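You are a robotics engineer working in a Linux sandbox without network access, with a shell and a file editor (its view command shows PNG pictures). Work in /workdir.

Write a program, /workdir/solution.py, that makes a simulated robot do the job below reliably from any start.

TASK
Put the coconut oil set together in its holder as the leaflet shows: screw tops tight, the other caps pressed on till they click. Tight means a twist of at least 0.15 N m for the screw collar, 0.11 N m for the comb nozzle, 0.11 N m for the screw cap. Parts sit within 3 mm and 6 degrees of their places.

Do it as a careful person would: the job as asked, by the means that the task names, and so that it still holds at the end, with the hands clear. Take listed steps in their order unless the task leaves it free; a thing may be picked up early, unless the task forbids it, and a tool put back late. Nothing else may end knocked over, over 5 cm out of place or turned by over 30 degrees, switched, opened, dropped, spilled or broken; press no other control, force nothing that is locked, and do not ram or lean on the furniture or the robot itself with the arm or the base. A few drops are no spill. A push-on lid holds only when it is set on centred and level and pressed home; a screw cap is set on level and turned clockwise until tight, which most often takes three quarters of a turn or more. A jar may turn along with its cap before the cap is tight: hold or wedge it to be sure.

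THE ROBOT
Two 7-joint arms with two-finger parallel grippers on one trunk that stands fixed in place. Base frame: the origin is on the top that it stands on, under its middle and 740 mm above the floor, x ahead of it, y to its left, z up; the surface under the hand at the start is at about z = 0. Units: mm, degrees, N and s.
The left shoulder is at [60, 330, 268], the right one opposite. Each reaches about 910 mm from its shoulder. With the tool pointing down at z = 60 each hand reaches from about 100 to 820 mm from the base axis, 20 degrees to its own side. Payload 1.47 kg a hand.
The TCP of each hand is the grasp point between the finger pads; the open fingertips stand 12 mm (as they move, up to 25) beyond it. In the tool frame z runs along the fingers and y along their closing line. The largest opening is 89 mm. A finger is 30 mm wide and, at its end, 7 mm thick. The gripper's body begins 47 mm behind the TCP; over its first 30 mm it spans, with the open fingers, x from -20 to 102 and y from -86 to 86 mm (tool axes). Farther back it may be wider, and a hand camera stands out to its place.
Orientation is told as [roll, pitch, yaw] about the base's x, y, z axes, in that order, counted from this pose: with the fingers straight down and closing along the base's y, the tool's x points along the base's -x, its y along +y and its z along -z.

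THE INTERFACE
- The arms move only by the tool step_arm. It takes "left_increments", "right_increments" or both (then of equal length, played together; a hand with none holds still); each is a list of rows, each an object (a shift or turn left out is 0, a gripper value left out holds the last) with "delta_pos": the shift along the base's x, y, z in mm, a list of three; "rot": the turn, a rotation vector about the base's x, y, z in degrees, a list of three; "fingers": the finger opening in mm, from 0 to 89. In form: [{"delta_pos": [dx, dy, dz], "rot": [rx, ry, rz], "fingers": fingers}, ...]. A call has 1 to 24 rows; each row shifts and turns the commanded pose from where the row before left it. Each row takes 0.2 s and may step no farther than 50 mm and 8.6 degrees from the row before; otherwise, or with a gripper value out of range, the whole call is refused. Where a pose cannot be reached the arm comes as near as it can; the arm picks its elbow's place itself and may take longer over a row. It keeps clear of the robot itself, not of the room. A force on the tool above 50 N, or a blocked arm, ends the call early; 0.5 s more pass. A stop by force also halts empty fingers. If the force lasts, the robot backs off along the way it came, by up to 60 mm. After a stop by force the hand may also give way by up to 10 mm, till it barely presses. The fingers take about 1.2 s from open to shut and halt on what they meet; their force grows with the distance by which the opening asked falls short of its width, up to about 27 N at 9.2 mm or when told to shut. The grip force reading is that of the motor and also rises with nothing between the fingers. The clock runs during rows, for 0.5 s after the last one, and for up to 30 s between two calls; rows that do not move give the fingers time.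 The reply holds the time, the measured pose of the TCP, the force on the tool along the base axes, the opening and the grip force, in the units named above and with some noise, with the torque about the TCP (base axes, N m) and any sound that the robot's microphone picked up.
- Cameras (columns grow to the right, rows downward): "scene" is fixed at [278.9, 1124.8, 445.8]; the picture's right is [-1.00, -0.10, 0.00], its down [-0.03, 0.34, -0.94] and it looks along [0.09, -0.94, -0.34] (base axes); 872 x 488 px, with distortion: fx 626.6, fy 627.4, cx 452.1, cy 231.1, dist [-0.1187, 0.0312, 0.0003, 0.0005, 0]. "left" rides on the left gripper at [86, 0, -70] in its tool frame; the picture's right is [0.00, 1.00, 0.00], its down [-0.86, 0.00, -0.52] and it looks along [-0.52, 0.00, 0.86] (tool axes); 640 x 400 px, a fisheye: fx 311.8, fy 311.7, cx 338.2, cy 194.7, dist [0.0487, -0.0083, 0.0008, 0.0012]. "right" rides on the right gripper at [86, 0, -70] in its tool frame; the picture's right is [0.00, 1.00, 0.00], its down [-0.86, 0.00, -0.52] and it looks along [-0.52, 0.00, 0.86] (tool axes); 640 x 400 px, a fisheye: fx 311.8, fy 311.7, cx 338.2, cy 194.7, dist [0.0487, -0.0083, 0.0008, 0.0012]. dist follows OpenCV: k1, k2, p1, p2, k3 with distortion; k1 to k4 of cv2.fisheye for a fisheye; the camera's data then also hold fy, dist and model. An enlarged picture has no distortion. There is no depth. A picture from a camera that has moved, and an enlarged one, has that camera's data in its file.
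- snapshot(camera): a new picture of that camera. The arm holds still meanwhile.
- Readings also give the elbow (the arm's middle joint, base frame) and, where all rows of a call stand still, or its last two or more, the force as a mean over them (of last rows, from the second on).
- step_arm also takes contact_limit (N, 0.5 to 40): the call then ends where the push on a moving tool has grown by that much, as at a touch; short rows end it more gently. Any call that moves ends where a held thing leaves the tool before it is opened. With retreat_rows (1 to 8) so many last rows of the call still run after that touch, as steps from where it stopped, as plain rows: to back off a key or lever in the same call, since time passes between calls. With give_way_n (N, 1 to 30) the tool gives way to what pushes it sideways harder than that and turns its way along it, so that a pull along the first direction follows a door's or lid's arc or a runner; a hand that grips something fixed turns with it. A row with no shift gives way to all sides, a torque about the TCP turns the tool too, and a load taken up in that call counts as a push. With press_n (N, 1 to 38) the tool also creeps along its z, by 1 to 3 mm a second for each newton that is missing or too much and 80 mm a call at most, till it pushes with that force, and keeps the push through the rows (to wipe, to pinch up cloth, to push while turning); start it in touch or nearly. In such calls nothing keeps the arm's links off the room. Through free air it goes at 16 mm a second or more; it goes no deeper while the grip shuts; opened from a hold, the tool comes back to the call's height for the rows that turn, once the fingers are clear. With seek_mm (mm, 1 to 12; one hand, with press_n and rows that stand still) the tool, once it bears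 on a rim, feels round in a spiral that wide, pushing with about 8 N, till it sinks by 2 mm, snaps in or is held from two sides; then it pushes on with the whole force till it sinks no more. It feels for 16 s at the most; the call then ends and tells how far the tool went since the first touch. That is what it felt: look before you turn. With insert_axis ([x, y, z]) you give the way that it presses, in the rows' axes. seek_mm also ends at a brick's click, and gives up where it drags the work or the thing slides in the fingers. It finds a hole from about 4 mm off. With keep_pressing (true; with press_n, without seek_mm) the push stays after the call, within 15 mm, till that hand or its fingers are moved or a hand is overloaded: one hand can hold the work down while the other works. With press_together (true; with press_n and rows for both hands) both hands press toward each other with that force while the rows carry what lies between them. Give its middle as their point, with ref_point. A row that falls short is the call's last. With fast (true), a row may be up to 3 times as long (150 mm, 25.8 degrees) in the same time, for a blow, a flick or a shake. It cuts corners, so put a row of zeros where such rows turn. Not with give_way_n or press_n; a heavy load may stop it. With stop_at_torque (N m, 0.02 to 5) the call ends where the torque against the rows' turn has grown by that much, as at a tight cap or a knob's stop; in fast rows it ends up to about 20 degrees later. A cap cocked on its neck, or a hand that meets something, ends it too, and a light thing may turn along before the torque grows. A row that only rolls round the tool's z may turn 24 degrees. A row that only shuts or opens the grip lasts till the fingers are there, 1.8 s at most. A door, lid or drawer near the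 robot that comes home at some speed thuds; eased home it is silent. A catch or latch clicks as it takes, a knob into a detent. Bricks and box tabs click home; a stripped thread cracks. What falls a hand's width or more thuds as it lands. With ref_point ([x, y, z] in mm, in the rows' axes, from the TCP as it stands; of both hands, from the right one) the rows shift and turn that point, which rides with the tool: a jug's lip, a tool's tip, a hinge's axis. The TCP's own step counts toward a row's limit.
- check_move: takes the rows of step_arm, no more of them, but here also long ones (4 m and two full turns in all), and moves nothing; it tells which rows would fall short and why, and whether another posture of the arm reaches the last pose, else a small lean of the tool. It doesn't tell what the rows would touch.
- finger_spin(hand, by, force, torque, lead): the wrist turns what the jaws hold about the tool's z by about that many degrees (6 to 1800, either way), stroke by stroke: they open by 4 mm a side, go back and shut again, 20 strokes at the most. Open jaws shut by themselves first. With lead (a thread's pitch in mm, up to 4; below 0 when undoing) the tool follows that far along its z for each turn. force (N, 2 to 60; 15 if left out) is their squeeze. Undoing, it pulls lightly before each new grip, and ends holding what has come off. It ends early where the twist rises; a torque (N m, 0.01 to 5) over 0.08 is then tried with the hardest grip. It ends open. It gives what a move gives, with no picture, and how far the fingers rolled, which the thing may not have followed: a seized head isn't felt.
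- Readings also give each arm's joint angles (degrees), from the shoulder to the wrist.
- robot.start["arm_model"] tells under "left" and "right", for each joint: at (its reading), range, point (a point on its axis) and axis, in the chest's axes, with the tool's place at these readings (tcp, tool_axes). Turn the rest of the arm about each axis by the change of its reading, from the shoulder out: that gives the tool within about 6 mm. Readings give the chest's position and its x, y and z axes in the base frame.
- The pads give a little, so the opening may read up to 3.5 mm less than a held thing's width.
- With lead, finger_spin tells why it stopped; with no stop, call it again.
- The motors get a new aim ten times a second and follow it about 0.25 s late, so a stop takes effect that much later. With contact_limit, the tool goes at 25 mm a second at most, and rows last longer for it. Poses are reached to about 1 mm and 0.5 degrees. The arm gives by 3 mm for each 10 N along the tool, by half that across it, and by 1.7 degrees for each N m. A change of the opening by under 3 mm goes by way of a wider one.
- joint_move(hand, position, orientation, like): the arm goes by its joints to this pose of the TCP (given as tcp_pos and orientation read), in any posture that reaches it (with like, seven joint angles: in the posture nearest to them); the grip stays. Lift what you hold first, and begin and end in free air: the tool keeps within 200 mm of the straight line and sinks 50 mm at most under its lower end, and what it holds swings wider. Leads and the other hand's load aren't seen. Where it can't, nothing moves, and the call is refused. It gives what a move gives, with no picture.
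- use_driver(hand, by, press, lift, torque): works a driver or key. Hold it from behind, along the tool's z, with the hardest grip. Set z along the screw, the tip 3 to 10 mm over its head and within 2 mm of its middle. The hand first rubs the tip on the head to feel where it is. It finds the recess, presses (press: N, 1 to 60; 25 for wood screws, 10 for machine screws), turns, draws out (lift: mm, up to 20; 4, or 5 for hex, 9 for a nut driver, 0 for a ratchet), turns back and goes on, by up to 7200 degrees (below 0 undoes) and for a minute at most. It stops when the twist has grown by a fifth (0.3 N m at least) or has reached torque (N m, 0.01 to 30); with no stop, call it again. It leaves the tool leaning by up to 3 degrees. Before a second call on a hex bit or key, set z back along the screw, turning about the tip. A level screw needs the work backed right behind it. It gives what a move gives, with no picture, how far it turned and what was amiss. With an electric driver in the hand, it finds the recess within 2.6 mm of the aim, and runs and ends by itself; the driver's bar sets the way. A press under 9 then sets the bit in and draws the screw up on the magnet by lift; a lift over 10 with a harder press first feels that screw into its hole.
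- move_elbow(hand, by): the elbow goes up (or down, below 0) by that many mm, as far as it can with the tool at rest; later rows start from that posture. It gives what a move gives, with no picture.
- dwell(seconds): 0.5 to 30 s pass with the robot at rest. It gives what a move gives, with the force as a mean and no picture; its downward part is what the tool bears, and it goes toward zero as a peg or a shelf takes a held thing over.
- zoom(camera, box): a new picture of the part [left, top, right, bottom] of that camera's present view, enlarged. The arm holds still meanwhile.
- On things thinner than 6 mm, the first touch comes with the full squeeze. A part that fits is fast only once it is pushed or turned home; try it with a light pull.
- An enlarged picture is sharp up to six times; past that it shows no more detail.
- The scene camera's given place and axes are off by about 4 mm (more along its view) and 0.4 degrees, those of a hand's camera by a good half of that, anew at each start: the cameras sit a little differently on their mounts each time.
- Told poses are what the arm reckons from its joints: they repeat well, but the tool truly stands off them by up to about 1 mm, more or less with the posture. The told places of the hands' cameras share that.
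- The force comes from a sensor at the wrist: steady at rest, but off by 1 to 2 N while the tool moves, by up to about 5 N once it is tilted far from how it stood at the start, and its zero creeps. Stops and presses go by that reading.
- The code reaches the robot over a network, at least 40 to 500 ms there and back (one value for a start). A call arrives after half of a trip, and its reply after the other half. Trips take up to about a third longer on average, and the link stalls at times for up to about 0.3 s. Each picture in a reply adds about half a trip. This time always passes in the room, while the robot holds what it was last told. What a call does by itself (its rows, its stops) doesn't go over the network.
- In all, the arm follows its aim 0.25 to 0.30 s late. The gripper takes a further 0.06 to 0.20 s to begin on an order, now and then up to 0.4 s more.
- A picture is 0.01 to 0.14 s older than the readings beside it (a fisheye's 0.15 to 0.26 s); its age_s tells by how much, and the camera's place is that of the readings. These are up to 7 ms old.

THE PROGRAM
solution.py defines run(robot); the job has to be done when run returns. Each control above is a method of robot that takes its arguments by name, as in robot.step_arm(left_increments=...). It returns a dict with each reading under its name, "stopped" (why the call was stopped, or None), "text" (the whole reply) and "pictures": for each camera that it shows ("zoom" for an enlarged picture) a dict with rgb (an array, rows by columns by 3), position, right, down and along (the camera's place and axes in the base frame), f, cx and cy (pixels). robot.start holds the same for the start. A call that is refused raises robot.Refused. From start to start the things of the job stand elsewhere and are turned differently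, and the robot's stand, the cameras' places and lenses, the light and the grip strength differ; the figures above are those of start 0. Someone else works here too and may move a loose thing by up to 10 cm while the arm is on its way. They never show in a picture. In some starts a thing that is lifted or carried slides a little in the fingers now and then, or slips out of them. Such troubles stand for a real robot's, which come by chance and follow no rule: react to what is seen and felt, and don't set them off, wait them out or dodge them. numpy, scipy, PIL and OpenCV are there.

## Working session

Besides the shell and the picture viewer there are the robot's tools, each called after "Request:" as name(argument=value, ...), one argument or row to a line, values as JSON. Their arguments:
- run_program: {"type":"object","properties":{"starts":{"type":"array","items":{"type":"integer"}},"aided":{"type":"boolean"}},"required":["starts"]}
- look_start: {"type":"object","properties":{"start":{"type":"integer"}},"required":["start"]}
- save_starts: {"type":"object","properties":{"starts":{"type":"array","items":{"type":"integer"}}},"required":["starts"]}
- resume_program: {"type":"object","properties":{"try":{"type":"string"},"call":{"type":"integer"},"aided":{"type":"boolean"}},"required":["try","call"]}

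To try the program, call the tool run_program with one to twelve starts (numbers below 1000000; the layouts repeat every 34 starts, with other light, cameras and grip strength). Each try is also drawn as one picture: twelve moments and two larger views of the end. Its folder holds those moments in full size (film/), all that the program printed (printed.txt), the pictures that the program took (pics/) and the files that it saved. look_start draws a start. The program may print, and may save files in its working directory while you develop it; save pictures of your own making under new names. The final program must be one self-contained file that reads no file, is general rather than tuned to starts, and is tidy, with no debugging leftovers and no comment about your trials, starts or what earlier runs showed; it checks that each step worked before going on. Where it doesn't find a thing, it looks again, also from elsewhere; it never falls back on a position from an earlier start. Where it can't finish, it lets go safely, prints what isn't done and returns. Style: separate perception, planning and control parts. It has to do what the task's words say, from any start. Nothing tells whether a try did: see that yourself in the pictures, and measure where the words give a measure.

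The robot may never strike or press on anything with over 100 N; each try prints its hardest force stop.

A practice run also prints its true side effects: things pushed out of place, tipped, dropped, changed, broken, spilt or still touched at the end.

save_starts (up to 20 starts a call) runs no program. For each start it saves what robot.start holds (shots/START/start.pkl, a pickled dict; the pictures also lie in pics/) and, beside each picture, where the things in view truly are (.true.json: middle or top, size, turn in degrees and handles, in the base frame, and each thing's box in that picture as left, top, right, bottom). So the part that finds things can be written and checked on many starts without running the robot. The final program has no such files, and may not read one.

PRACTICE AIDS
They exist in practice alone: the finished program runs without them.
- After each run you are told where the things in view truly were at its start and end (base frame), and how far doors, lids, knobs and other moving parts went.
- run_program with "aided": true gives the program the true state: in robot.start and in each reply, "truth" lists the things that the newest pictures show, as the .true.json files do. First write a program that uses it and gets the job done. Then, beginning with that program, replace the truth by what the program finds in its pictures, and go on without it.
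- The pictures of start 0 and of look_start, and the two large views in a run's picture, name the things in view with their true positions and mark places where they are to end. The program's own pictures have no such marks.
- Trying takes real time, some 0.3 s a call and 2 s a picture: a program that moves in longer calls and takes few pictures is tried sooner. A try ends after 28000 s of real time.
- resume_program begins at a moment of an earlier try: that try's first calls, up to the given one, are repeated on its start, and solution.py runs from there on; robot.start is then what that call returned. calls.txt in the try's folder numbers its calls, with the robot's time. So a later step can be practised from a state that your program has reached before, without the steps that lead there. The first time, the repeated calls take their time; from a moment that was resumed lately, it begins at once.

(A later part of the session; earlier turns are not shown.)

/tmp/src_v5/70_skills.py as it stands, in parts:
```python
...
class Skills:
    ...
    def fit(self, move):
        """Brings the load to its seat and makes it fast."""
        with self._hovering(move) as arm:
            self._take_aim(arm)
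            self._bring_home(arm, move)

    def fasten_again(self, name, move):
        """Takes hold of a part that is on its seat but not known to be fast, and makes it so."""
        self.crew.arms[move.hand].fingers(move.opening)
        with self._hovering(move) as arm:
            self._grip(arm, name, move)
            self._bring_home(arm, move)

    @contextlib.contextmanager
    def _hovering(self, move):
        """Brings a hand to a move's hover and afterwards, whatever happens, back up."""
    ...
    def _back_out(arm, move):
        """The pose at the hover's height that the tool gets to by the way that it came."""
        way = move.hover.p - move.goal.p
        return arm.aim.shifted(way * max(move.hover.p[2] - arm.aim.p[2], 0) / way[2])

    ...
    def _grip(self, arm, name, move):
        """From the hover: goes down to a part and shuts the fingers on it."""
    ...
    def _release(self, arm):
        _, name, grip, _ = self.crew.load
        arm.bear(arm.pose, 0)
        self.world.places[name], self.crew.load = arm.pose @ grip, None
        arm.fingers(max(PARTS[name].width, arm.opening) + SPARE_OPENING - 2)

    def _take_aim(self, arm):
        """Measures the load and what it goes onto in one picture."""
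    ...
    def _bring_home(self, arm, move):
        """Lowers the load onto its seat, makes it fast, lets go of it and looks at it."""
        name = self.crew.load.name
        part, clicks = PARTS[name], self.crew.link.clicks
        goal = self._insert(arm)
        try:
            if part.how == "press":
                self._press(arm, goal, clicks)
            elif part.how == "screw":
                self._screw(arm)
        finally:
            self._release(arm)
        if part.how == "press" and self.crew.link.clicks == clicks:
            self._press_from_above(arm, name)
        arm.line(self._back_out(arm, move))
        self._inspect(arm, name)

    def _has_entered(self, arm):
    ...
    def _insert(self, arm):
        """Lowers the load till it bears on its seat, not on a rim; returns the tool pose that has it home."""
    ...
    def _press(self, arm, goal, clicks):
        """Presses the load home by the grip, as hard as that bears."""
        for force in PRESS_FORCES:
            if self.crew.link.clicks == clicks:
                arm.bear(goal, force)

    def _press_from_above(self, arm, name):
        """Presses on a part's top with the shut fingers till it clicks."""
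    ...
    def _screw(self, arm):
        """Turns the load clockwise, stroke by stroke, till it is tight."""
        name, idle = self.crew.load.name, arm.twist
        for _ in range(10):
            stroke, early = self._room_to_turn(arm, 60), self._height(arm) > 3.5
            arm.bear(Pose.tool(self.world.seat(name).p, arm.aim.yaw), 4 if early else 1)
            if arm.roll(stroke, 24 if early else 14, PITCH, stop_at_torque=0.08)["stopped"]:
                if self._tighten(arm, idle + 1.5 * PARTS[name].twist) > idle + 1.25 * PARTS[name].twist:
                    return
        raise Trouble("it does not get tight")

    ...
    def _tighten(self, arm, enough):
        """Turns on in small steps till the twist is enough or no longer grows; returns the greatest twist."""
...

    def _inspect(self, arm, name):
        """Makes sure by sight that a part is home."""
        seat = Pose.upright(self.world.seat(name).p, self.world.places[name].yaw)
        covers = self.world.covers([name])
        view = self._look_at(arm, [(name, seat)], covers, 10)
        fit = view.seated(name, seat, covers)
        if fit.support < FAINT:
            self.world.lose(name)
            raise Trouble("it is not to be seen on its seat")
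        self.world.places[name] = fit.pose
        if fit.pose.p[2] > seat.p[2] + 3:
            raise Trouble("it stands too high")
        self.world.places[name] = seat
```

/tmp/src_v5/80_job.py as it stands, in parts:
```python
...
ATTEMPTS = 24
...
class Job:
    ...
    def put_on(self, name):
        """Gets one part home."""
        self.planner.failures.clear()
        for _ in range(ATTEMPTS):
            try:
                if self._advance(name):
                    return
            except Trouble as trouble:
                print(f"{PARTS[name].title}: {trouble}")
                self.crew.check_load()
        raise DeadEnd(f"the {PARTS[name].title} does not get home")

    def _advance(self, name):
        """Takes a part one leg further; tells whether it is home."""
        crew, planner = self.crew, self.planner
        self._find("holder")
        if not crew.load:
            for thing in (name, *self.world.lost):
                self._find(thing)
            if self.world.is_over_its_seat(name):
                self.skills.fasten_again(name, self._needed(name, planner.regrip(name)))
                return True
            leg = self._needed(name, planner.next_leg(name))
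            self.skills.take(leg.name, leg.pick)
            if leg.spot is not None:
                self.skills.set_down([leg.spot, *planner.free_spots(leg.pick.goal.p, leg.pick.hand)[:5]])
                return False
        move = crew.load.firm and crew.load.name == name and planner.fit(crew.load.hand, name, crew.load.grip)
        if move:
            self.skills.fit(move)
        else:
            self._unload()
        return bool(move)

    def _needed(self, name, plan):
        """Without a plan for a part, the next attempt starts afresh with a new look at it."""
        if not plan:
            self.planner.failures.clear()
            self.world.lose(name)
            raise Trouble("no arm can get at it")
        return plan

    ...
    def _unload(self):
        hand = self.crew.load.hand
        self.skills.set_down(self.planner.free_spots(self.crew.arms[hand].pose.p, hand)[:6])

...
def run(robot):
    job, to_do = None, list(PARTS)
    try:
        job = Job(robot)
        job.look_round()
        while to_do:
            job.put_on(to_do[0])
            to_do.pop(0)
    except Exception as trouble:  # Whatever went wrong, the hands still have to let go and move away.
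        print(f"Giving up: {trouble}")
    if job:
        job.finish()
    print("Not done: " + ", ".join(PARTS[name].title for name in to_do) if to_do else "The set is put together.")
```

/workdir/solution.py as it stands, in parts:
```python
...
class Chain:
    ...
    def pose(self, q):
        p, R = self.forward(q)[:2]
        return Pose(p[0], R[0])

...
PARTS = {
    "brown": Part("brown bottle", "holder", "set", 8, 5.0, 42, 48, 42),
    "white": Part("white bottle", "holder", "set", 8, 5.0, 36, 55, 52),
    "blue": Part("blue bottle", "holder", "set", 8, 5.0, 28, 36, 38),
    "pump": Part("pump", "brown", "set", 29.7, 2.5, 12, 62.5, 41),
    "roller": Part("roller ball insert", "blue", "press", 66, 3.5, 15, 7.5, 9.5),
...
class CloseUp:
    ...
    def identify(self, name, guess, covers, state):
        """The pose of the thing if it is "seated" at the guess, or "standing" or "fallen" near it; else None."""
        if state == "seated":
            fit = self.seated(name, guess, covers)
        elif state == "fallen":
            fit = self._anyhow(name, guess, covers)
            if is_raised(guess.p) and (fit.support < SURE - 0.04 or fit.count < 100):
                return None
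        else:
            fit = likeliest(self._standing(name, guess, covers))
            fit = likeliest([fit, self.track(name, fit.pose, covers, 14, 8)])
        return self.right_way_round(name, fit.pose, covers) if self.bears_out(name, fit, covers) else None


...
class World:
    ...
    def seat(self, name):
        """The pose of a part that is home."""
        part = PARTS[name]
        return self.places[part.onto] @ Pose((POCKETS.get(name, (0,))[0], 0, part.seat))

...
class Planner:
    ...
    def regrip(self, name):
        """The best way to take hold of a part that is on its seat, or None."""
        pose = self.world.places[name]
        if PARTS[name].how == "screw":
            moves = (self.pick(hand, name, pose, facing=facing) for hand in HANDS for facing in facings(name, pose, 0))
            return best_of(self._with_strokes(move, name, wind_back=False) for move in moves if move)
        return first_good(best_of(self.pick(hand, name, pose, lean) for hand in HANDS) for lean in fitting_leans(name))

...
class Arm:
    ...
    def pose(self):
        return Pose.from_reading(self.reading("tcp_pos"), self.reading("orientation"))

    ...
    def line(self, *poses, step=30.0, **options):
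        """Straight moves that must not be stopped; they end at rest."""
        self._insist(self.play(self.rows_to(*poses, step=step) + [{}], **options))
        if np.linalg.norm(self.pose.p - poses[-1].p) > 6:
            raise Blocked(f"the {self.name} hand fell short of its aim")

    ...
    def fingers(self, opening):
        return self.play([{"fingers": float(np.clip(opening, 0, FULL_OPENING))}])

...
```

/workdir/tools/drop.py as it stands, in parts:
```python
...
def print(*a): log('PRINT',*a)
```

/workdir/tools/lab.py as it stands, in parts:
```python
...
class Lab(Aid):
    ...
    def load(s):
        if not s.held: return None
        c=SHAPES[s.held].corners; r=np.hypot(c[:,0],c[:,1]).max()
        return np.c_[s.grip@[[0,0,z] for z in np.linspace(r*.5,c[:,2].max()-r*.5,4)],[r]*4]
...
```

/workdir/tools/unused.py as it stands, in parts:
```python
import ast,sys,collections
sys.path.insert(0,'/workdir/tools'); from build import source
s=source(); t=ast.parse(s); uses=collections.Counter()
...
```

```bash
cd /workdir; python3 - <<'E'
import sys; sys.path.insert(0,'/workdir/tools'); from ed import *
f='src/70_skills.py'
sub(f,'''        """Brings the load to its seat and makes it fast."""
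        with self._hovering(move) as arm:
            self._take_aim(arm)
            self._bring_home(arm, move)
''','''        """Brings the load to its seat and makes it fast; tells how it sits."""
        with self._hovering(move) as arm:
            self._take_aim(arm)
            return self._bring_home(arm, move)
''')
sub(f,'''        """Takes hold of a part that is on its seat but not known to be fast, and makes it so."""
        self.crew.arms[move.hand].fingers(move.opening)
        with self._hovering(move) as arm:
            self._grip(arm, name, move)
            self._bring_home(arm, move)
''','''        """Takes hold of a part that is on its seat but not known to be fast, and makes it so; tells how it sits."""
        self.crew.arms[move.hand].fingers(move.opening)
        with self._hovering(move) as arm:
            self._grip(arm, name, move)
            return self._bring_home(arm, move)
''')
sub(f,'''        """Lowers the load onto its seat, makes it fast, lets go of it and looks at it."""
        name = self.crew.load.name
        part, clicks = PARTS[name], self.crew.link.clicks
        goal = self._insert(arm)
        try:
            if part.how == "press":
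                self._press(arm, goal, clicks)
            elif part.how == "screw":
                self._screw(arm)
        finally:
            self._release(arm)
        if part.how == "press" and self.crew.link.clicks == clicks:
            self._press_from_above(arm, name)
        arm.line(self._back_out(arm, move))
        self._inspect(arm, name)
''','''        """Lowers the load onto its seat, makes it fast, lets go of it and looks at it; tells how it sits."""
        name, link = self.crew.load.name, self.crew.link
        how, clicks, outcome = PARTS[name].how, link.clicks, "in place"
        goal = self._insert(arm)
        try:
            if how == "press":
                self._press(arm, goal, clicks)
                outcome = "clicked home"
            elif how == "screw":
                outcome = f"tight with {self._screw(arm):.2f} N m"
        finally:
            self._release(arm)
        if how == "press" and link.clicks == clicks:
            self._press_from_above(arm, name)
        arm.line(self._back_out(arm, move))
        silent = how == "press" and link.clicks == clicks
        self._inspect(arm, name, 1.5 if silent else 3.0)
        return "seen to be home, though no click was heard" if silent else outcome
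''')
sub(f,'''        """Turns the load clockwise, stroke by stroke, till it is tight."""''','''        """Turns the load clockwise, stroke by stroke, till it is tight; returns the twist that it has borne."""''')
sub(f,'''                if self._tighten(arm, idle + 1.5 * PARTS[name].twist) > idle + 1.25 * PARTS[name].twist:
                    return
''','''                twist = self._tighten(arm, idle + 1.5 * PARTS[name].twist) - idle
                if twist > 1.25 * PARTS[name].twist:
                    return twist
''')
sub(f,'''    def _inspect(self, arm, name):
        """Makes sure by sight that a part is home."""''','''    def _inspect(self, arm, name, within):
        """Makes sure by sight that a part is home, `within` so many mm."""''')
sub(f,'''        if fit.pose.p[2] > seat.p[2] + 3:''','''        if fit.pose.p[2] > seat.p[2] + within:''')
f='src/80_job.py'
sub(f,'''        """Gets one part home."""
        self.planner.failures.clear()
        for _ in range(ATTEMPTS):
            try:
                if self._advance(name):
                    return
''','''        """Gets one part home; tells how it sits."""
        self.planner.failures.clear()
        for _ in range(ATTEMPTS):
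            try:
                outcome = self._advance(name)
                if outcome:
                    return outcome
''')
sub(f,'''        """Takes a part one leg further; tells whether it is home."""''','''        """Takes a part one leg further; tells how it sits if it is then home, and returns None otherwise."""''')
sub(f,'''                self.skills.fasten_again(name, self._needed(name, planner.regrip(name)))
                return True
''','''                return self.skills.fasten_again(name, self._needed(name, planner.regrip(name)))
''')
sub(f,'''                return False
        move = crew''','''                return None
        move = crew''')
sub(f,'''        if move:
            self.skills.fit(move)
        else:
            self._unload()
        return bool(move)
''','''        if move:
            return self.skills.fit(move)
        self._unload()
        return None
''')
sub(f,'''            job.put_on(to_do[0])
''','''            print(f"{PARTS[to_do[0]].title}: {job.put_on(to_do[0])}")
''')
E
python3 tools/build.py; awk 'length>120' src/*.py; python3 -m py_compile solution.py && echo ok; grep -n "_inspect\|_bring_home\|\.fit(\|fasten_again\|put_on\|_advance\|_screw" tools/*.py | head -20; grep -h "seated\|inspect" runs/040_*/log.txt | head -20
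```

```text
2820 lines
ok
tools/drop.py:21:            try: job.put_on(n); done.add(n)
tools/fake.py:36:            m=P.fit(h,n,grip) if L.spot is None else P.set_down(h,n,grip,[L.spot])
tools/shp.py:15:            if '_inspect' in d['tag']:
tools/shp.py:21:            if f.support>.45: out.append((v,v.in_view(cov),f.pose,'hand' if inh else 'seat' if '_inspect' in d['tag'] else 'pick'))
59 0s zoom r look<_look_at<_inspect pic34
   fit brown seated<_inspect<_bring_home sup 0.83/258 d[-0.5 -0.4 -0.9] r[ 0.   0.  -0.4] true[-0.9 -0.4 -0.9] 0.5
78 0s zoom r look<_look_at<_inspect pic37
   fit white seated<_inspect<_bring_home sup 0.87/258 d[-0.5 -0.1 -1. ] r[ 0.  0. -0.] true[-0.5 -0.4 -1. ] 0.2
151 0s zoom r look<_look_at<_inspect pic47
   fit blue seated<_inspect<_bring_home sup 0.83/208 d[-1.4 -0.9 -1.3] r[0.  0.  0.1] true[-1.3  0.1 -1.3] 0.3
168 0s zoom r look<_look_at<_inspect pic50
   fit pump seated<_inspect<_bring_home sup 0.58/142 d[-0.   0.4  0.4] r[0. 0. 0.] true[-0.4  0.6  0.1]
185 0s zoom r look<_look_at<_inspect pic53
   fit roller seated<_inspect<_bring_home sup 0.58/151 d[-0.1  0.  -0.8] r[0. 0. 0.] true[ 0.2  0.4 -0.8]
288 0s zoom r look<_look_at<_inspect pic58
   fit cap seated<_inspect<_bring_home sup 0.78/300 d[-0.4  0.5 -1. ] r[0. 0. 0.] true[-0.7  0.1 -0.7]
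329 0s zoom r look<_look_at<_inspect pic61
   fit collar seated<_inspect<_bring_home sup 0.78/230 d[-0.4  0.8 -1.1] r[0. 0. 0.] true[-0.9  0.2 -1.6]
374 0s zoom l look<_look_at<_inspect pic64
   fit nozzle seated<_inspect<_bring_home sup 0.60/248 d[ 0.2 -0.5  0.3] r[0. 0. 0.] true[ 0.1 -0.2  0.3] -4.0
396 0s zoom l look<_look_at<_inspect pic67
   fit tip seated<_inspect<_bring_home sup 0.88/300 d[-0.2  0.1  0.3] r[0. 0. 0.] true[-0.5 -0.7  0.3]
417 0s zoom r look<_look_at<_inspect pic70
   fit button seated<_inspect<_bring_home sup 0.92/300 d[-0.3  0.2  0.2] r[0. 0. 0.] true[-0.4  0.2 -0.6]
```

Request:
run_program(
  starts=[211,212,213,214,215,216,217,218,219,220],
)

```text
start 211: the program ran to its end; ended at 1115 s after 587 calls; force stops 0; side effects: none; picture: runs/049_start211/film.png
truly, at the start (base frame, mm): marble bottle holder middle [314.0, 294.0, 16.0], turned 133.0 degrees; brown square bottle middle [450.0, 139.0, 44.0], turned -173.0 degrees; white square bottle middle [722.0, 401.0, 49.0], turned 115.0 degrees; blue square bottle middle [326.0, 451.0, 36.0], turned -60.0 degrees; pump middle [231.0, 40.0, 50.0], turned -135.0 degrees; screw collar middle [-20.0, 96.0, 10.0], turned -171.0 degrees; pump button middle [370.0, 102.0, 8.0], turned 137.0 degrees; pump hood middle [302.0, 150.0, 17.0], turned 164.0 degrees; comb nozzle middle [540.0, 254.0, 36.0], turned 129.0 degrees; tip cap middle [496.0, 197.0, 8.0], turned -85.0 degrees; roller ball insert middle [239.0, 167.0, 10.0], turned 137.0 degrees; screw cap middle [183.0, 201.0, 15.0], turned 37.0 degrees; leaflet middle [621.0, 81.0, 133.0], turned -137.0 degrees
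truly, at the end (base frame, mm): marble bottle holder middle [314.0, 294.0, 16.0], turned 133.0 degrees; brown square bottle middle [370.0, 235.0, 52.0], turned 133.0 degrees; white square bottle middle [314.0, 294.0, 57.0], turned 42.0 degrees; blue square bottle middle [260.0, 351.0, 44.0], turned -138.0 degrees; pump middle [369.0, 235.0, 79.0], turned 1.0 degrees; screw collar middle [370.0, 235.0, 95.0], turned -60.0 degrees; pump button middle [369.0, 235.0, 122.0], turned 149.0 degrees; pump hood middle [370.0, 235.0, 117.0], turned 143.0 degrees; comb nozzle middle [311.0, 297.0, 131.0], turned 136.0 degrees; tip cap middle [314.0, 294.0, 165.0], turned -57.0 degrees; screw cap middle [260.0, 351.0, 83.0], turned 178.0 degrees; leaflet middle [621.0, 81.0, 133.0], turned -137.0 degrees
brown bottle: in place
white bottle: in place
blue bottle: in place
pump: in place
roller ball insert: it slipped out of the fingers
roller ball insert: clicked home
screw cap: tight with 0.19 N m
screw collar: the right hand fell short of its aim
screw collar: tight with 0.24 N m
comb nozzle: it has slid in the fingers
comb nozzle: it came down on a rim
comb nozzle: it slipped out of the fingers
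comb nozzle: its comb is in the way of the fingers
comb nozzle: tight with 0.17 N m
tip cap: clicked home
pump button: clicked home
pump hood: clicked home
The set is put together.

start 212: the program ran to its end; ended at 653 s after 356 calls; force stops 0; side effects: none; picture: runs/049_start212/film.png
truly, at the start (base frame, mm): marble bottle holder middle [376.0, 136.0, 16.0], turned -43.0 degrees; brown square bottle middle [455.0, 251.0, 44.0], turned 75.0 degrees; white square bottle middle [350.0, 319.0, 49.0], turned 145.0 degrees; blue square bottle middle [452.0, 380.0, 36.0], turned 92.0 degrees; pump middle [231.0, 40.0, 50.0], turned -135.0 degrees; screw collar middle [216.0, 137.0, 10.0], turned 117.0 degrees; pump button middle [108.0, 156.0, 8.0], turned 166.0 degrees; pump hood middle [181.0, -78.0, 17.0], turned -43.0 degrees; comb nozzle middle [219.0, 401.0, 36.0], turned -123.0 degrees; tip cap middle [308.0, 352.0, 8.0], turned 132.0 degrees; roller ball insert middle [434.0, 177.0, 10.0], turned -72.0 degrees; screw cap middle [326.0, 2.0, 15.0], turned -101.0 degrees; leaflet middle [572.0, -6.0, 133.0], turned -135.0 degrees
truly, at the end (base frame, mm): marble bottle holder middle [376.0, 136.0, 16.0], turned -43.0 degrees; brown square bottle middle [316.0, 192.0, 52.0], turned 46.0 degrees; white square bottle middle [376.0, 136.0, 57.0], turned 136.0 degrees; blue square bottle middle [433.0, 82.0, 44.0], turned 45.0 degrees; screw collar middle [316.0, 192.0, 95.0], turned -128.0 degrees; pump hood middle [316.0, 192.0, 117.0], turned -22.0 degrees; comb nozzle middle [378.0, 133.0, 131.0], turned -64.0 degrees; tip cap middle [376.0, 136.0, 165.0], turned 97.0 degrees; screw cap middle [433.0, 82.0, 83.0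], turned 56.0 degrees; leaflet middle [572.0, -6.0, 133.0], turned -135.0 degrees
brown bottle: in place
white bottle: in place
blue bottle: in place
pump: in place
roller ball insert: clicked home
screw cap: tight with 0.17 N m
screw collar: tight with 0.29 N m
comb nozzle: tight with 0.19 N m
tip cap: clicked home
pump button: it is not where it was
pump button: clicked home
pump hood: clicked home
The set is put together.

start 213: the program ran to its end; ended at 661 s after 362 calls; force stops 0; side effects: none; picture: runs/049_start213/film.png
truly, at the start (base frame, mm): marble bottle holder middle [336.0, 317.0, 16.0], turned 131.0 degrees; brown square bottle middle [593.0, 534.0, 44.0], turned -171.0 degrees; white square bottle middle [638.0, 351.0, 49.0], turned -66.0 degrees; blue square bottle middle [295.0, 201.0, 36.0], turned 112.0 degrees; pump middle [231.0, 40.0, 50.0], turned -135.0 degrees; screw collar middle [111.0, 48.0, 10.0], turned -100.0 degrees; pump button middle [280.0, 130.0, 8.0], turned 58.0 degrees; pump hood middle [95.0, -95.0, 17.0], turned 164.0 degrees; comb nozzle middle [249.0, 286.0, 36.0], turned -53.0 degrees; tip cap middle [439.0, 163.0, 8.0], turned -165.0 degrees; roller ball insert middle [354.0, 16.0, 10.0], turned -114.0 degrees; screw cap middle [294.0, -40.0, 15.0], turned 2.0 degrees; leaflet middle [642.0, 61.0, 133.0], turned -133.0 degrees
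truly, at the end (base frame, mm): marble bottle holder middle [336.0, 317.0, 16.0], turned 131.0 degrees; brown square bottle middle [389.0, 255.0, 52.0], turned 130.0 degrees; white square bottle middle [336.0, 317.0, 57.0], turned -140.0 degrees; blue square bottle middle [285.0, 376.0, 44.0], turned 130.0 degrees; screw collar middle [389.0, 255.0, 95.0], turned 14.0 degrees; pump button middle [389.0, 256.0, 122.0], turned 19.0 degrees; pump hood middle [389.0, 255.0, 117.0], turned -166.0 degrees; comb nozzle middle [339.0, 318.0, 131.0], turned 17.0 degrees; tip cap middle [336.0, 317.0, 165.0], turned -139.0 degrees; screw cap middle [285.0, 376.0, 83.0], turned -146.0 degrees
brown bottle: in place
white bottle: in place
blue bottle: in place
pump: in place
roller ball insert: clicked home
screw cap: tight with 0.21 N m
screw collar: tight with 0.25 N m
comb nozzle: tight with 0.17 N m
tip cap: clicked home
pump button: it is not where it was
pump button: clicked home
pump hood: clicked home
The set is put together.

start 214: the program ran to its end; ended at 704 s after 364 calls; force stops 0; side effects: none; picture: runs/049_start214/film.png
truly, at the start (base frame, mm): marble bottle holder middle [317.0, 382.0, 16.0], turned 99.0 degrees; brown square bottle middle [541.0, 335.0, 44.0], turned -138.0 degrees; white square bottle middle [750.0, 299.0, 49.0], turned -131.0 degrees; blue square bottle middle [495.0, 418.0, 36.0], turned 106.0 degrees; pump middle [231.0, 40.0, 50.0], turned -135.0 degrees; screw collar middle [285.0, 109.0, 10.0], turned -143.0 degrees; pump button middle [193.0, 113.0, 8.0], turned 88.0 degrees; pump hood middle [322.0, -59.0, 17.0], turned -39.0 degrees; comb nozzle middle [326.0, 154.0, 36.0], turned -12.0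 degrees; tip cap middle [438.0, 235.0, 8.0], turned 8.0 degrees; roller ball insert middle [232.0, 209.0, 10.0], turned -46.0 degrees; screw cap middle [149.0, 90.0, 15.0], turned 87.0 degrees; leaflet middle [553.0, 81.0, 133.0], turned -146.0 degrees
truly, at the end (base frame, mm): marble bottle holder middle [317.0, 382.0, 16.0], turned 99.0 degrees; brown square bottle middle [330.0, 301.0, 52.0], turned -171.0 degrees; white square bottle middle [317.0, 382.0, 57.0], turned -82.0 degrees; blue square bottle middle [305.0, 459.0, 44.0], turned -173.0 degrees; pump middle [330.0, 301.0, 79.0], turned -90.0 degrees; screw collar middle [330.0, 301.0, 95.0], turned -6.0 degrees; pump button middle [330.0, 301.0, 122.0], turned 131.0 degrees; pump hood middle [330.0, 301.0, 117.0], turned -51.0 degrees; comb nozzle middle [314.0, 384.0, 131.0], turned 154.0 degrees; tip cap middle [317.0, 382.0, 165.0], turned 36.0 degrees; roller ball insert middle [305.0, 459.0, 84.0], turned 16.0 degrees; screw cap middle [305.0, 459.0, 83.0], turned -116.0 degrees; leaflet middle [553.0, 81.0, 133.0], turned -146.0 degrees
brown bottle: it slipped out of the fingers
brown bottle: in place
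white bottle: in place
blue bottle: in place
pump: in place
roller ball insert: it slipped out of the fingers
roller ball insert: clicked home
screw cap: tight with 0.26 N m
screw collar: tight with 0.25 N m
comb nozzle: tight with 0.18 N m
tip cap: clicked home
pump button: clicked home
pump hood: clicked home
The set is put together.

start 215: the program ran to its end; ended at 717 s after 418 calls; force stops 0; side effects: none; picture: runs/049_start215/film.png
truly, at the start (base frame, mm): marble bottle holder middle [361.0, 361.0, 16.0], turned -54.0 degrees; brown square bottle middle [302.0, 234.0, 44.0], turned -80.0 degrees; white square bottle middle [523.0, 372.0, 49.0], turned 84.0 degrees; blue square bottle middle [477.0, 425.0, 36.0], turned -96.0 degrees; pump middle [231.0, 40.0, 50.0], turned -135.0 degrees; screw collar middle [436.0, 126.0, 10.0], turned -37.0 degrees; pump button middle [278.0, -10.0, 8.0], turned 84.0 degrees; pump hood middle [138.0, 207.0, 17.0], turned -15.0 degrees; comb nozzle middle [297.0, 126.0, 36.0], turned -83.0 degrees; tip cap middle [683.0, 367.0, 8.0], turned 175.0 degrees; roller ball insert middle [195.0, 243.0, 10.0], turned 93.0 degrees; screw cap middle [86.0, 87.0, 15.0], turned -145.0 degrees; leaflet middle [539.0, -20.0, 133.0], turned -140.0 degrees
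truly, at the end (base frame, mm): marble bottle holder middle [361.0, 361.0, 16.0], turned -54.0 degrees; brown square bottle middle [312.0, 427.0, 52.0], turned -55.0 degrees; white square bottle middle [362.0, 361.0, 57.0], turned 36.0 degrees; blue square bottle middle [408.0, 298.0, 44.0], turned -145.0 degrees; screw collar middle [312.0, 427.0, 95.0], turned 162.0 degrees; pump hood middle [312.0, 427.0, 117.0], turned -54.0 degrees; comb nozzle middle [359.0, 363.0, 131.0], turned 142.0 degrees; tip cap middle [362.0, 361.0, 165.0], turned -176.0 degrees; screw cap middle [408.0, 298.0, 83.0], turned -18.0 degrees
brown bottle: in place
white bottle: in place
blue bottle: in place
pump: in place
roller ball insert: clicked home
screw cap: tight with 0.19 N m
screw collar: it slipped out of the fingers
screw collar: tight with 0.32 N m
comb nozzle: tight with 0.17 N m
tip cap: clicked home
pump button: clicked home
pump hood: it slipped out of the fingers
pump hood: clicked home
The set is put together.

start 216: the program ran to its end; ended at 701 s after 333 calls; force stops 0; side effects: none; picture: runs/049_start216/film.png
truly, at the start (base frame, mm): marble bottle holder middle [286.0, -300.0, 16.0], turned 123.0 degrees; brown square bottle middle [349.0, -186.0, 44.0], turned -48.0 degrees; white square bottle middle [132.0, -152.0, 49.0], turned -7.0 degrees; blue square bottle middle [407.0, -46.0, 36.0], turned -138.0 degrees; pump middle [526.0, -335.0, 50.0], turned -45.0 degrees; screw collar middle [466.0, -406.0, 10.0], turned 38.0 degrees; pump button middle [572.0, -213.0, 8.0], turned 56.0 degrees; pump hood middle [394.0, -262.0, 17.0], turned 41.0 degrees; comb nozzle middle [249.0, -69.0, 36.0], turned -126.0 degrees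; tip cap middle [164.0, 82.0, 8.0], turned 88.0 degrees; roller ball insert middle [673.0, -495.0, 10.0], turned -128.0 degrees; screw cap middle [679.0, -372.0, 15.0], turned 169.0 degrees; leaflet middle [597.0, -24.0, 133.0], turned -43.0 degrees
truly, at the end (base frame, mm): marble bottle holder middle [286.0, -300.0, 16.0], turned 123.0 degrees; brown square bottle middle [330.0, -369.0, 52.0], turned -58.0 degrees; white square bottle middle [286.0, -300.0, 57.0], turned -57.0 degrees; blue square bottle middle [243.0, -235.0, 44.0], turned -148.0 degrees; pump middle [331.0, -368.0, 79.0], turned -100.0 degrees; screw collar middle [330.0, -369.0, 95.0], turned 137.0 degrees; pump button middle [331.0, -368.0, 122.0], turned 45.0 degrees; pump hood middle [330.0, -369.0, 117.0], turned 22.0 degrees; comb nozzle middle [289.0, -301.0, 131.0], turned -26.0 degrees; tip cap middle [286.0, -300.0, 165.0], turned 77.0 degrees; roller ball insert middle [243.0, -235.0, 84.0], turned -81.0 degrees; screw cap middle [243.0, -235.0, 83.0], turned -33.0 degrees; leaflet middle [597.0, -24.0, 133.0], turned -43.0 degrees
brown bottle: in place
white bottle: in place
blue bottle: in place
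pump: in place
roller ball insert: clicked home
screw cap: tight with 0.18 N m
screw collar: tight with 0.26 N m
comb nozzle: tight with 0.19 N m
tip cap: clicked home
pump button: clicked home
pump hood: clicked home
The set is put together.

start 217: the program ran to its end; ended at 772 s after 407 calls; force stops 0; side effects: none; picture: runs/049_start217/film.png
truly, at the start (base frame, mm): marble bottle holder middle [236.0, 202.0, 16.0], turned 21.0 degrees; brown square bottle middle [403.0, 331.0, 44.0], turned 143.0 degrees; white square bottle middle [626.0, 150.0, 49.0], turned 48.0 degrees; blue square bottle middle [513.0, 216.0, 36.0], turned 34.0 degrees; pump middle [160.0, -31.0, 50.0], turned -135.0 degrees; screw collar middle [287.0, -15.0, 10.0], turned -49.0 degrees; pump button middle [123.0, -169.0, 8.0], turned 101.0 degrees; pump hood middle [23.0, 170.0, 17.0], turned 41.0 degrees; comb nozzle middle [311.0, 438.0, 36.0], turned -50.0 degrees; tip cap middle [384.0, 175.0, 8.0], turned 97.0 degrees; roller ball insert middle [373.0, 123.0, 10.0], turned 75.0 degrees; leaflet middle [459.0, -57.0, 133.0], turned -134.0 degrees
truly, at the end (base frame, mm): marble bottle holder middle [236.0, 202.0, 16.0], turned 21.0 degrees; brown square bottle middle [159.0, 173.0, 52.0], turned 111.0 degrees; white square bottle middle [237.0, 202.0, 57.0], turned -70.0 degrees; blue square bottle middle [309.0, 229.0, 44.0], turned 19.0 degrees; pump middle [159.0, 173.0, 79.0], turned -160.0 degrees; screw collar middle [159.0, 173.0, 95.0], turned -73.0 degrees; pump button middle [159.0, 173.0, 122.0], turned 75.0 degrees; pump hood middle [159.0, 173.0, 117.0], turned -26.0 degrees; comb nozzle middle [236.0, 206.0, 131.0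], turned 105.0 degrees; tip cap middle [237.0, 202.0, 165.0], turned 114.0 degrees; screw cap middle [309.0, 229.0, 83.0], turned -66.0 degrees; leaflet middle [459.0, -57.0, 133.0], turned -134.0 degrees
brown bottle: in place
white bottle: in place
blue bottle: in place
pump: in place
roller ball insert: clicked home
screw cap: tight with 0.19 N m
screw collar: tight with 0.24 N m
comb nozzle: tight with 0.19 N m
tip cap: clicked home
pump button: clicked home
pump hood: clicked home
The set is put together.

start 218: the program ran to its end; ended at 654 s after 314 calls; force stops 0; side effects: none; picture: runs/049_start218/film.png
truly, at the start (base frame, mm): marble bottle holder middle [321.0, -446.0, 16.0], turned 108.0 degrees; brown square bottle middle [492.0, -255.0, 44.0], turned 90.0 degrees; white square bottle middle [302.0, -43.0, 49.0], turned 60.0 degrees; blue square bottle middle [281.0, 35.0, 36.0], turned -1.0 degrees; pump middle [526.0, -335.0, 50.0], turned -45.0 degrees; screw collar middle [453.0, -143.0, 10.0], turned -32.0 degrees; pump button middle [290.0, -202.0, 8.0], turned -38.0 degrees; pump hood middle [496.0, -607.0, 17.0], turned 150.0 degrees; comb nozzle middle [217.0, -16.0, 36.0], turned 131.0 degrees; tip cap middle [342.0, -131.0, 8.0], turned -40.0 degrees; roller ball insert middle [281.0, -108.0, 10.0], turned -87.0 degrees; screw cap middle [489.0, -428.0, 15.0], turned -112.0 degrees; leaflet middle [626.0, -98.0, 133.0], turned -47.0 degrees
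truly, at the end (base frame, mm): marble bottle holder middle [321.0, -446.0, 16.0], turned 108.0 degrees; brown square bottle middle [347.0, -524.0, 52.0], turned -72.0 degrees; white square bottle middle [322.0, -446.0, 57.0], turned -73.0 degrees; blue square bottle middle [298.0, -372.0, 44.0], turned -164.0 degrees; pump middle [346.0, -524.0, 79.0], turned -79.0 degrees; screw collar middle [347.0, -524.0, 95.0], turned 170.0 degrees; pump button middle [346.0, -524.0, 122.0], turned -95.0 degrees; pump hood middle [347.0, -524.0, 117.0], turned 152.0 degrees; comb nozzle middle [320.0, -443.0, 131.0], turned 121.0 degrees; tip cap middle [322.0, -446.0, 165.0], turned -90.0 degrees; roller ball insert middle [298.0, -372.0, 84.0], turned -146.0 degrees; screw cap middle [298.0, -372.0, 83.0], turned 7.0 degrees
brown bottle: in place
white bottle: in place
blue bottle: in place
pump: in place
roller ball insert: clicked home
screw cap: tight with 0.17 N m
screw collar: tight with 0.23 N m
comb nozzle: tight with 0.19 N m
tip cap: clicked home
pump button: clicked home
pump hood: clicked home
The set is put together.

start 219: the simulator could not run this start; take another

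start 220: the program ran to its end; ended at 736 s after 363 calls; force stops 0; side effects: none; picture: runs/049_start220/film.png
truly, at the start (base frame, mm): marble bottle holder middle [395.0, 258.0, 16.0], turned -137.0 degrees; brown square bottle middle [433.0, 142.0, 44.0], turned -67.0 degrees; white square bottle middle [208.0, 331.0, 49.0], turned -38.0 degrees; blue square bottle middle [534.0, 271.0, 36.0], turned 23.0 degrees; pump middle [160.0, -31.0, 50.0], turned -135.0 degrees; pump button middle [163.0, -200.0, 8.0], turned 103.0 degrees; pump hood middle [164.0, 144.0, 17.0], turned 32.0 degrees; comb nozzle middle [295.0, 124.0, 36.0], turned 0.0 degrees; tip cap middle [322.0, 347.0, 8.0], turned -111.0 degrees; roller ball insert middle [274.0, -68.0, 10.0], turned -167.0 degrees; screw cap middle [354.0, 28.0, 15.0], turned 10.0 degrees; leaflet middle [525.0, -20.0, 133.0], turned -130.0 degrees
truly, at the end (base frame, mm): marble bottle holder middle [395.0, 258.0, 16.0], turned -137.0 degrees; brown square bottle middle [456.0, 314.0, 52.0], turned -48.0 degrees; white square bottle middle [395.0, 258.0, 57.0], turned 42.0 degrees; blue square bottle middle [338.0, 205.0, 44.0], turned 132.0 degrees; pump middle [455.0, 314.0, 79.0], turned 64.0 degrees; screw collar middle [456.0, 314.0, 95.0], turned 38.0 degrees; pump button middle [455.0, 314.0, 122.0], turned 116.0 degrees; pump hood middle [456.0, 314.0, 117.0], turned 68.0 degrees; comb nozzle middle [392.0, 257.0, 131.0], turned -169.0 degrees; tip cap middle [395.0, 258.0, 165.0], turned -134.0 degrees; roller ball insert middle [338.0, 205.0, 84.0], turned -155.0 degrees; screw cap middle [338.0, 205.0, 83.0], turned 173.0 degrees; leaflet middle [525.0, -20.0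, 133.0], turned -130.0 degrees
brown bottle: in place
white bottle: in place
blue bottle: in place
pump: in place
roller ball insert: it is not where it was
roller ball insert: clicked home
screw cap: tight with 0.17 N m
screw collar: tight with 0.27 N m
comb nozzle: tight with 0.18 N m
tip cap: clicked home
pump button: clicked home
pump hood: clicked home
The set is put together.
```

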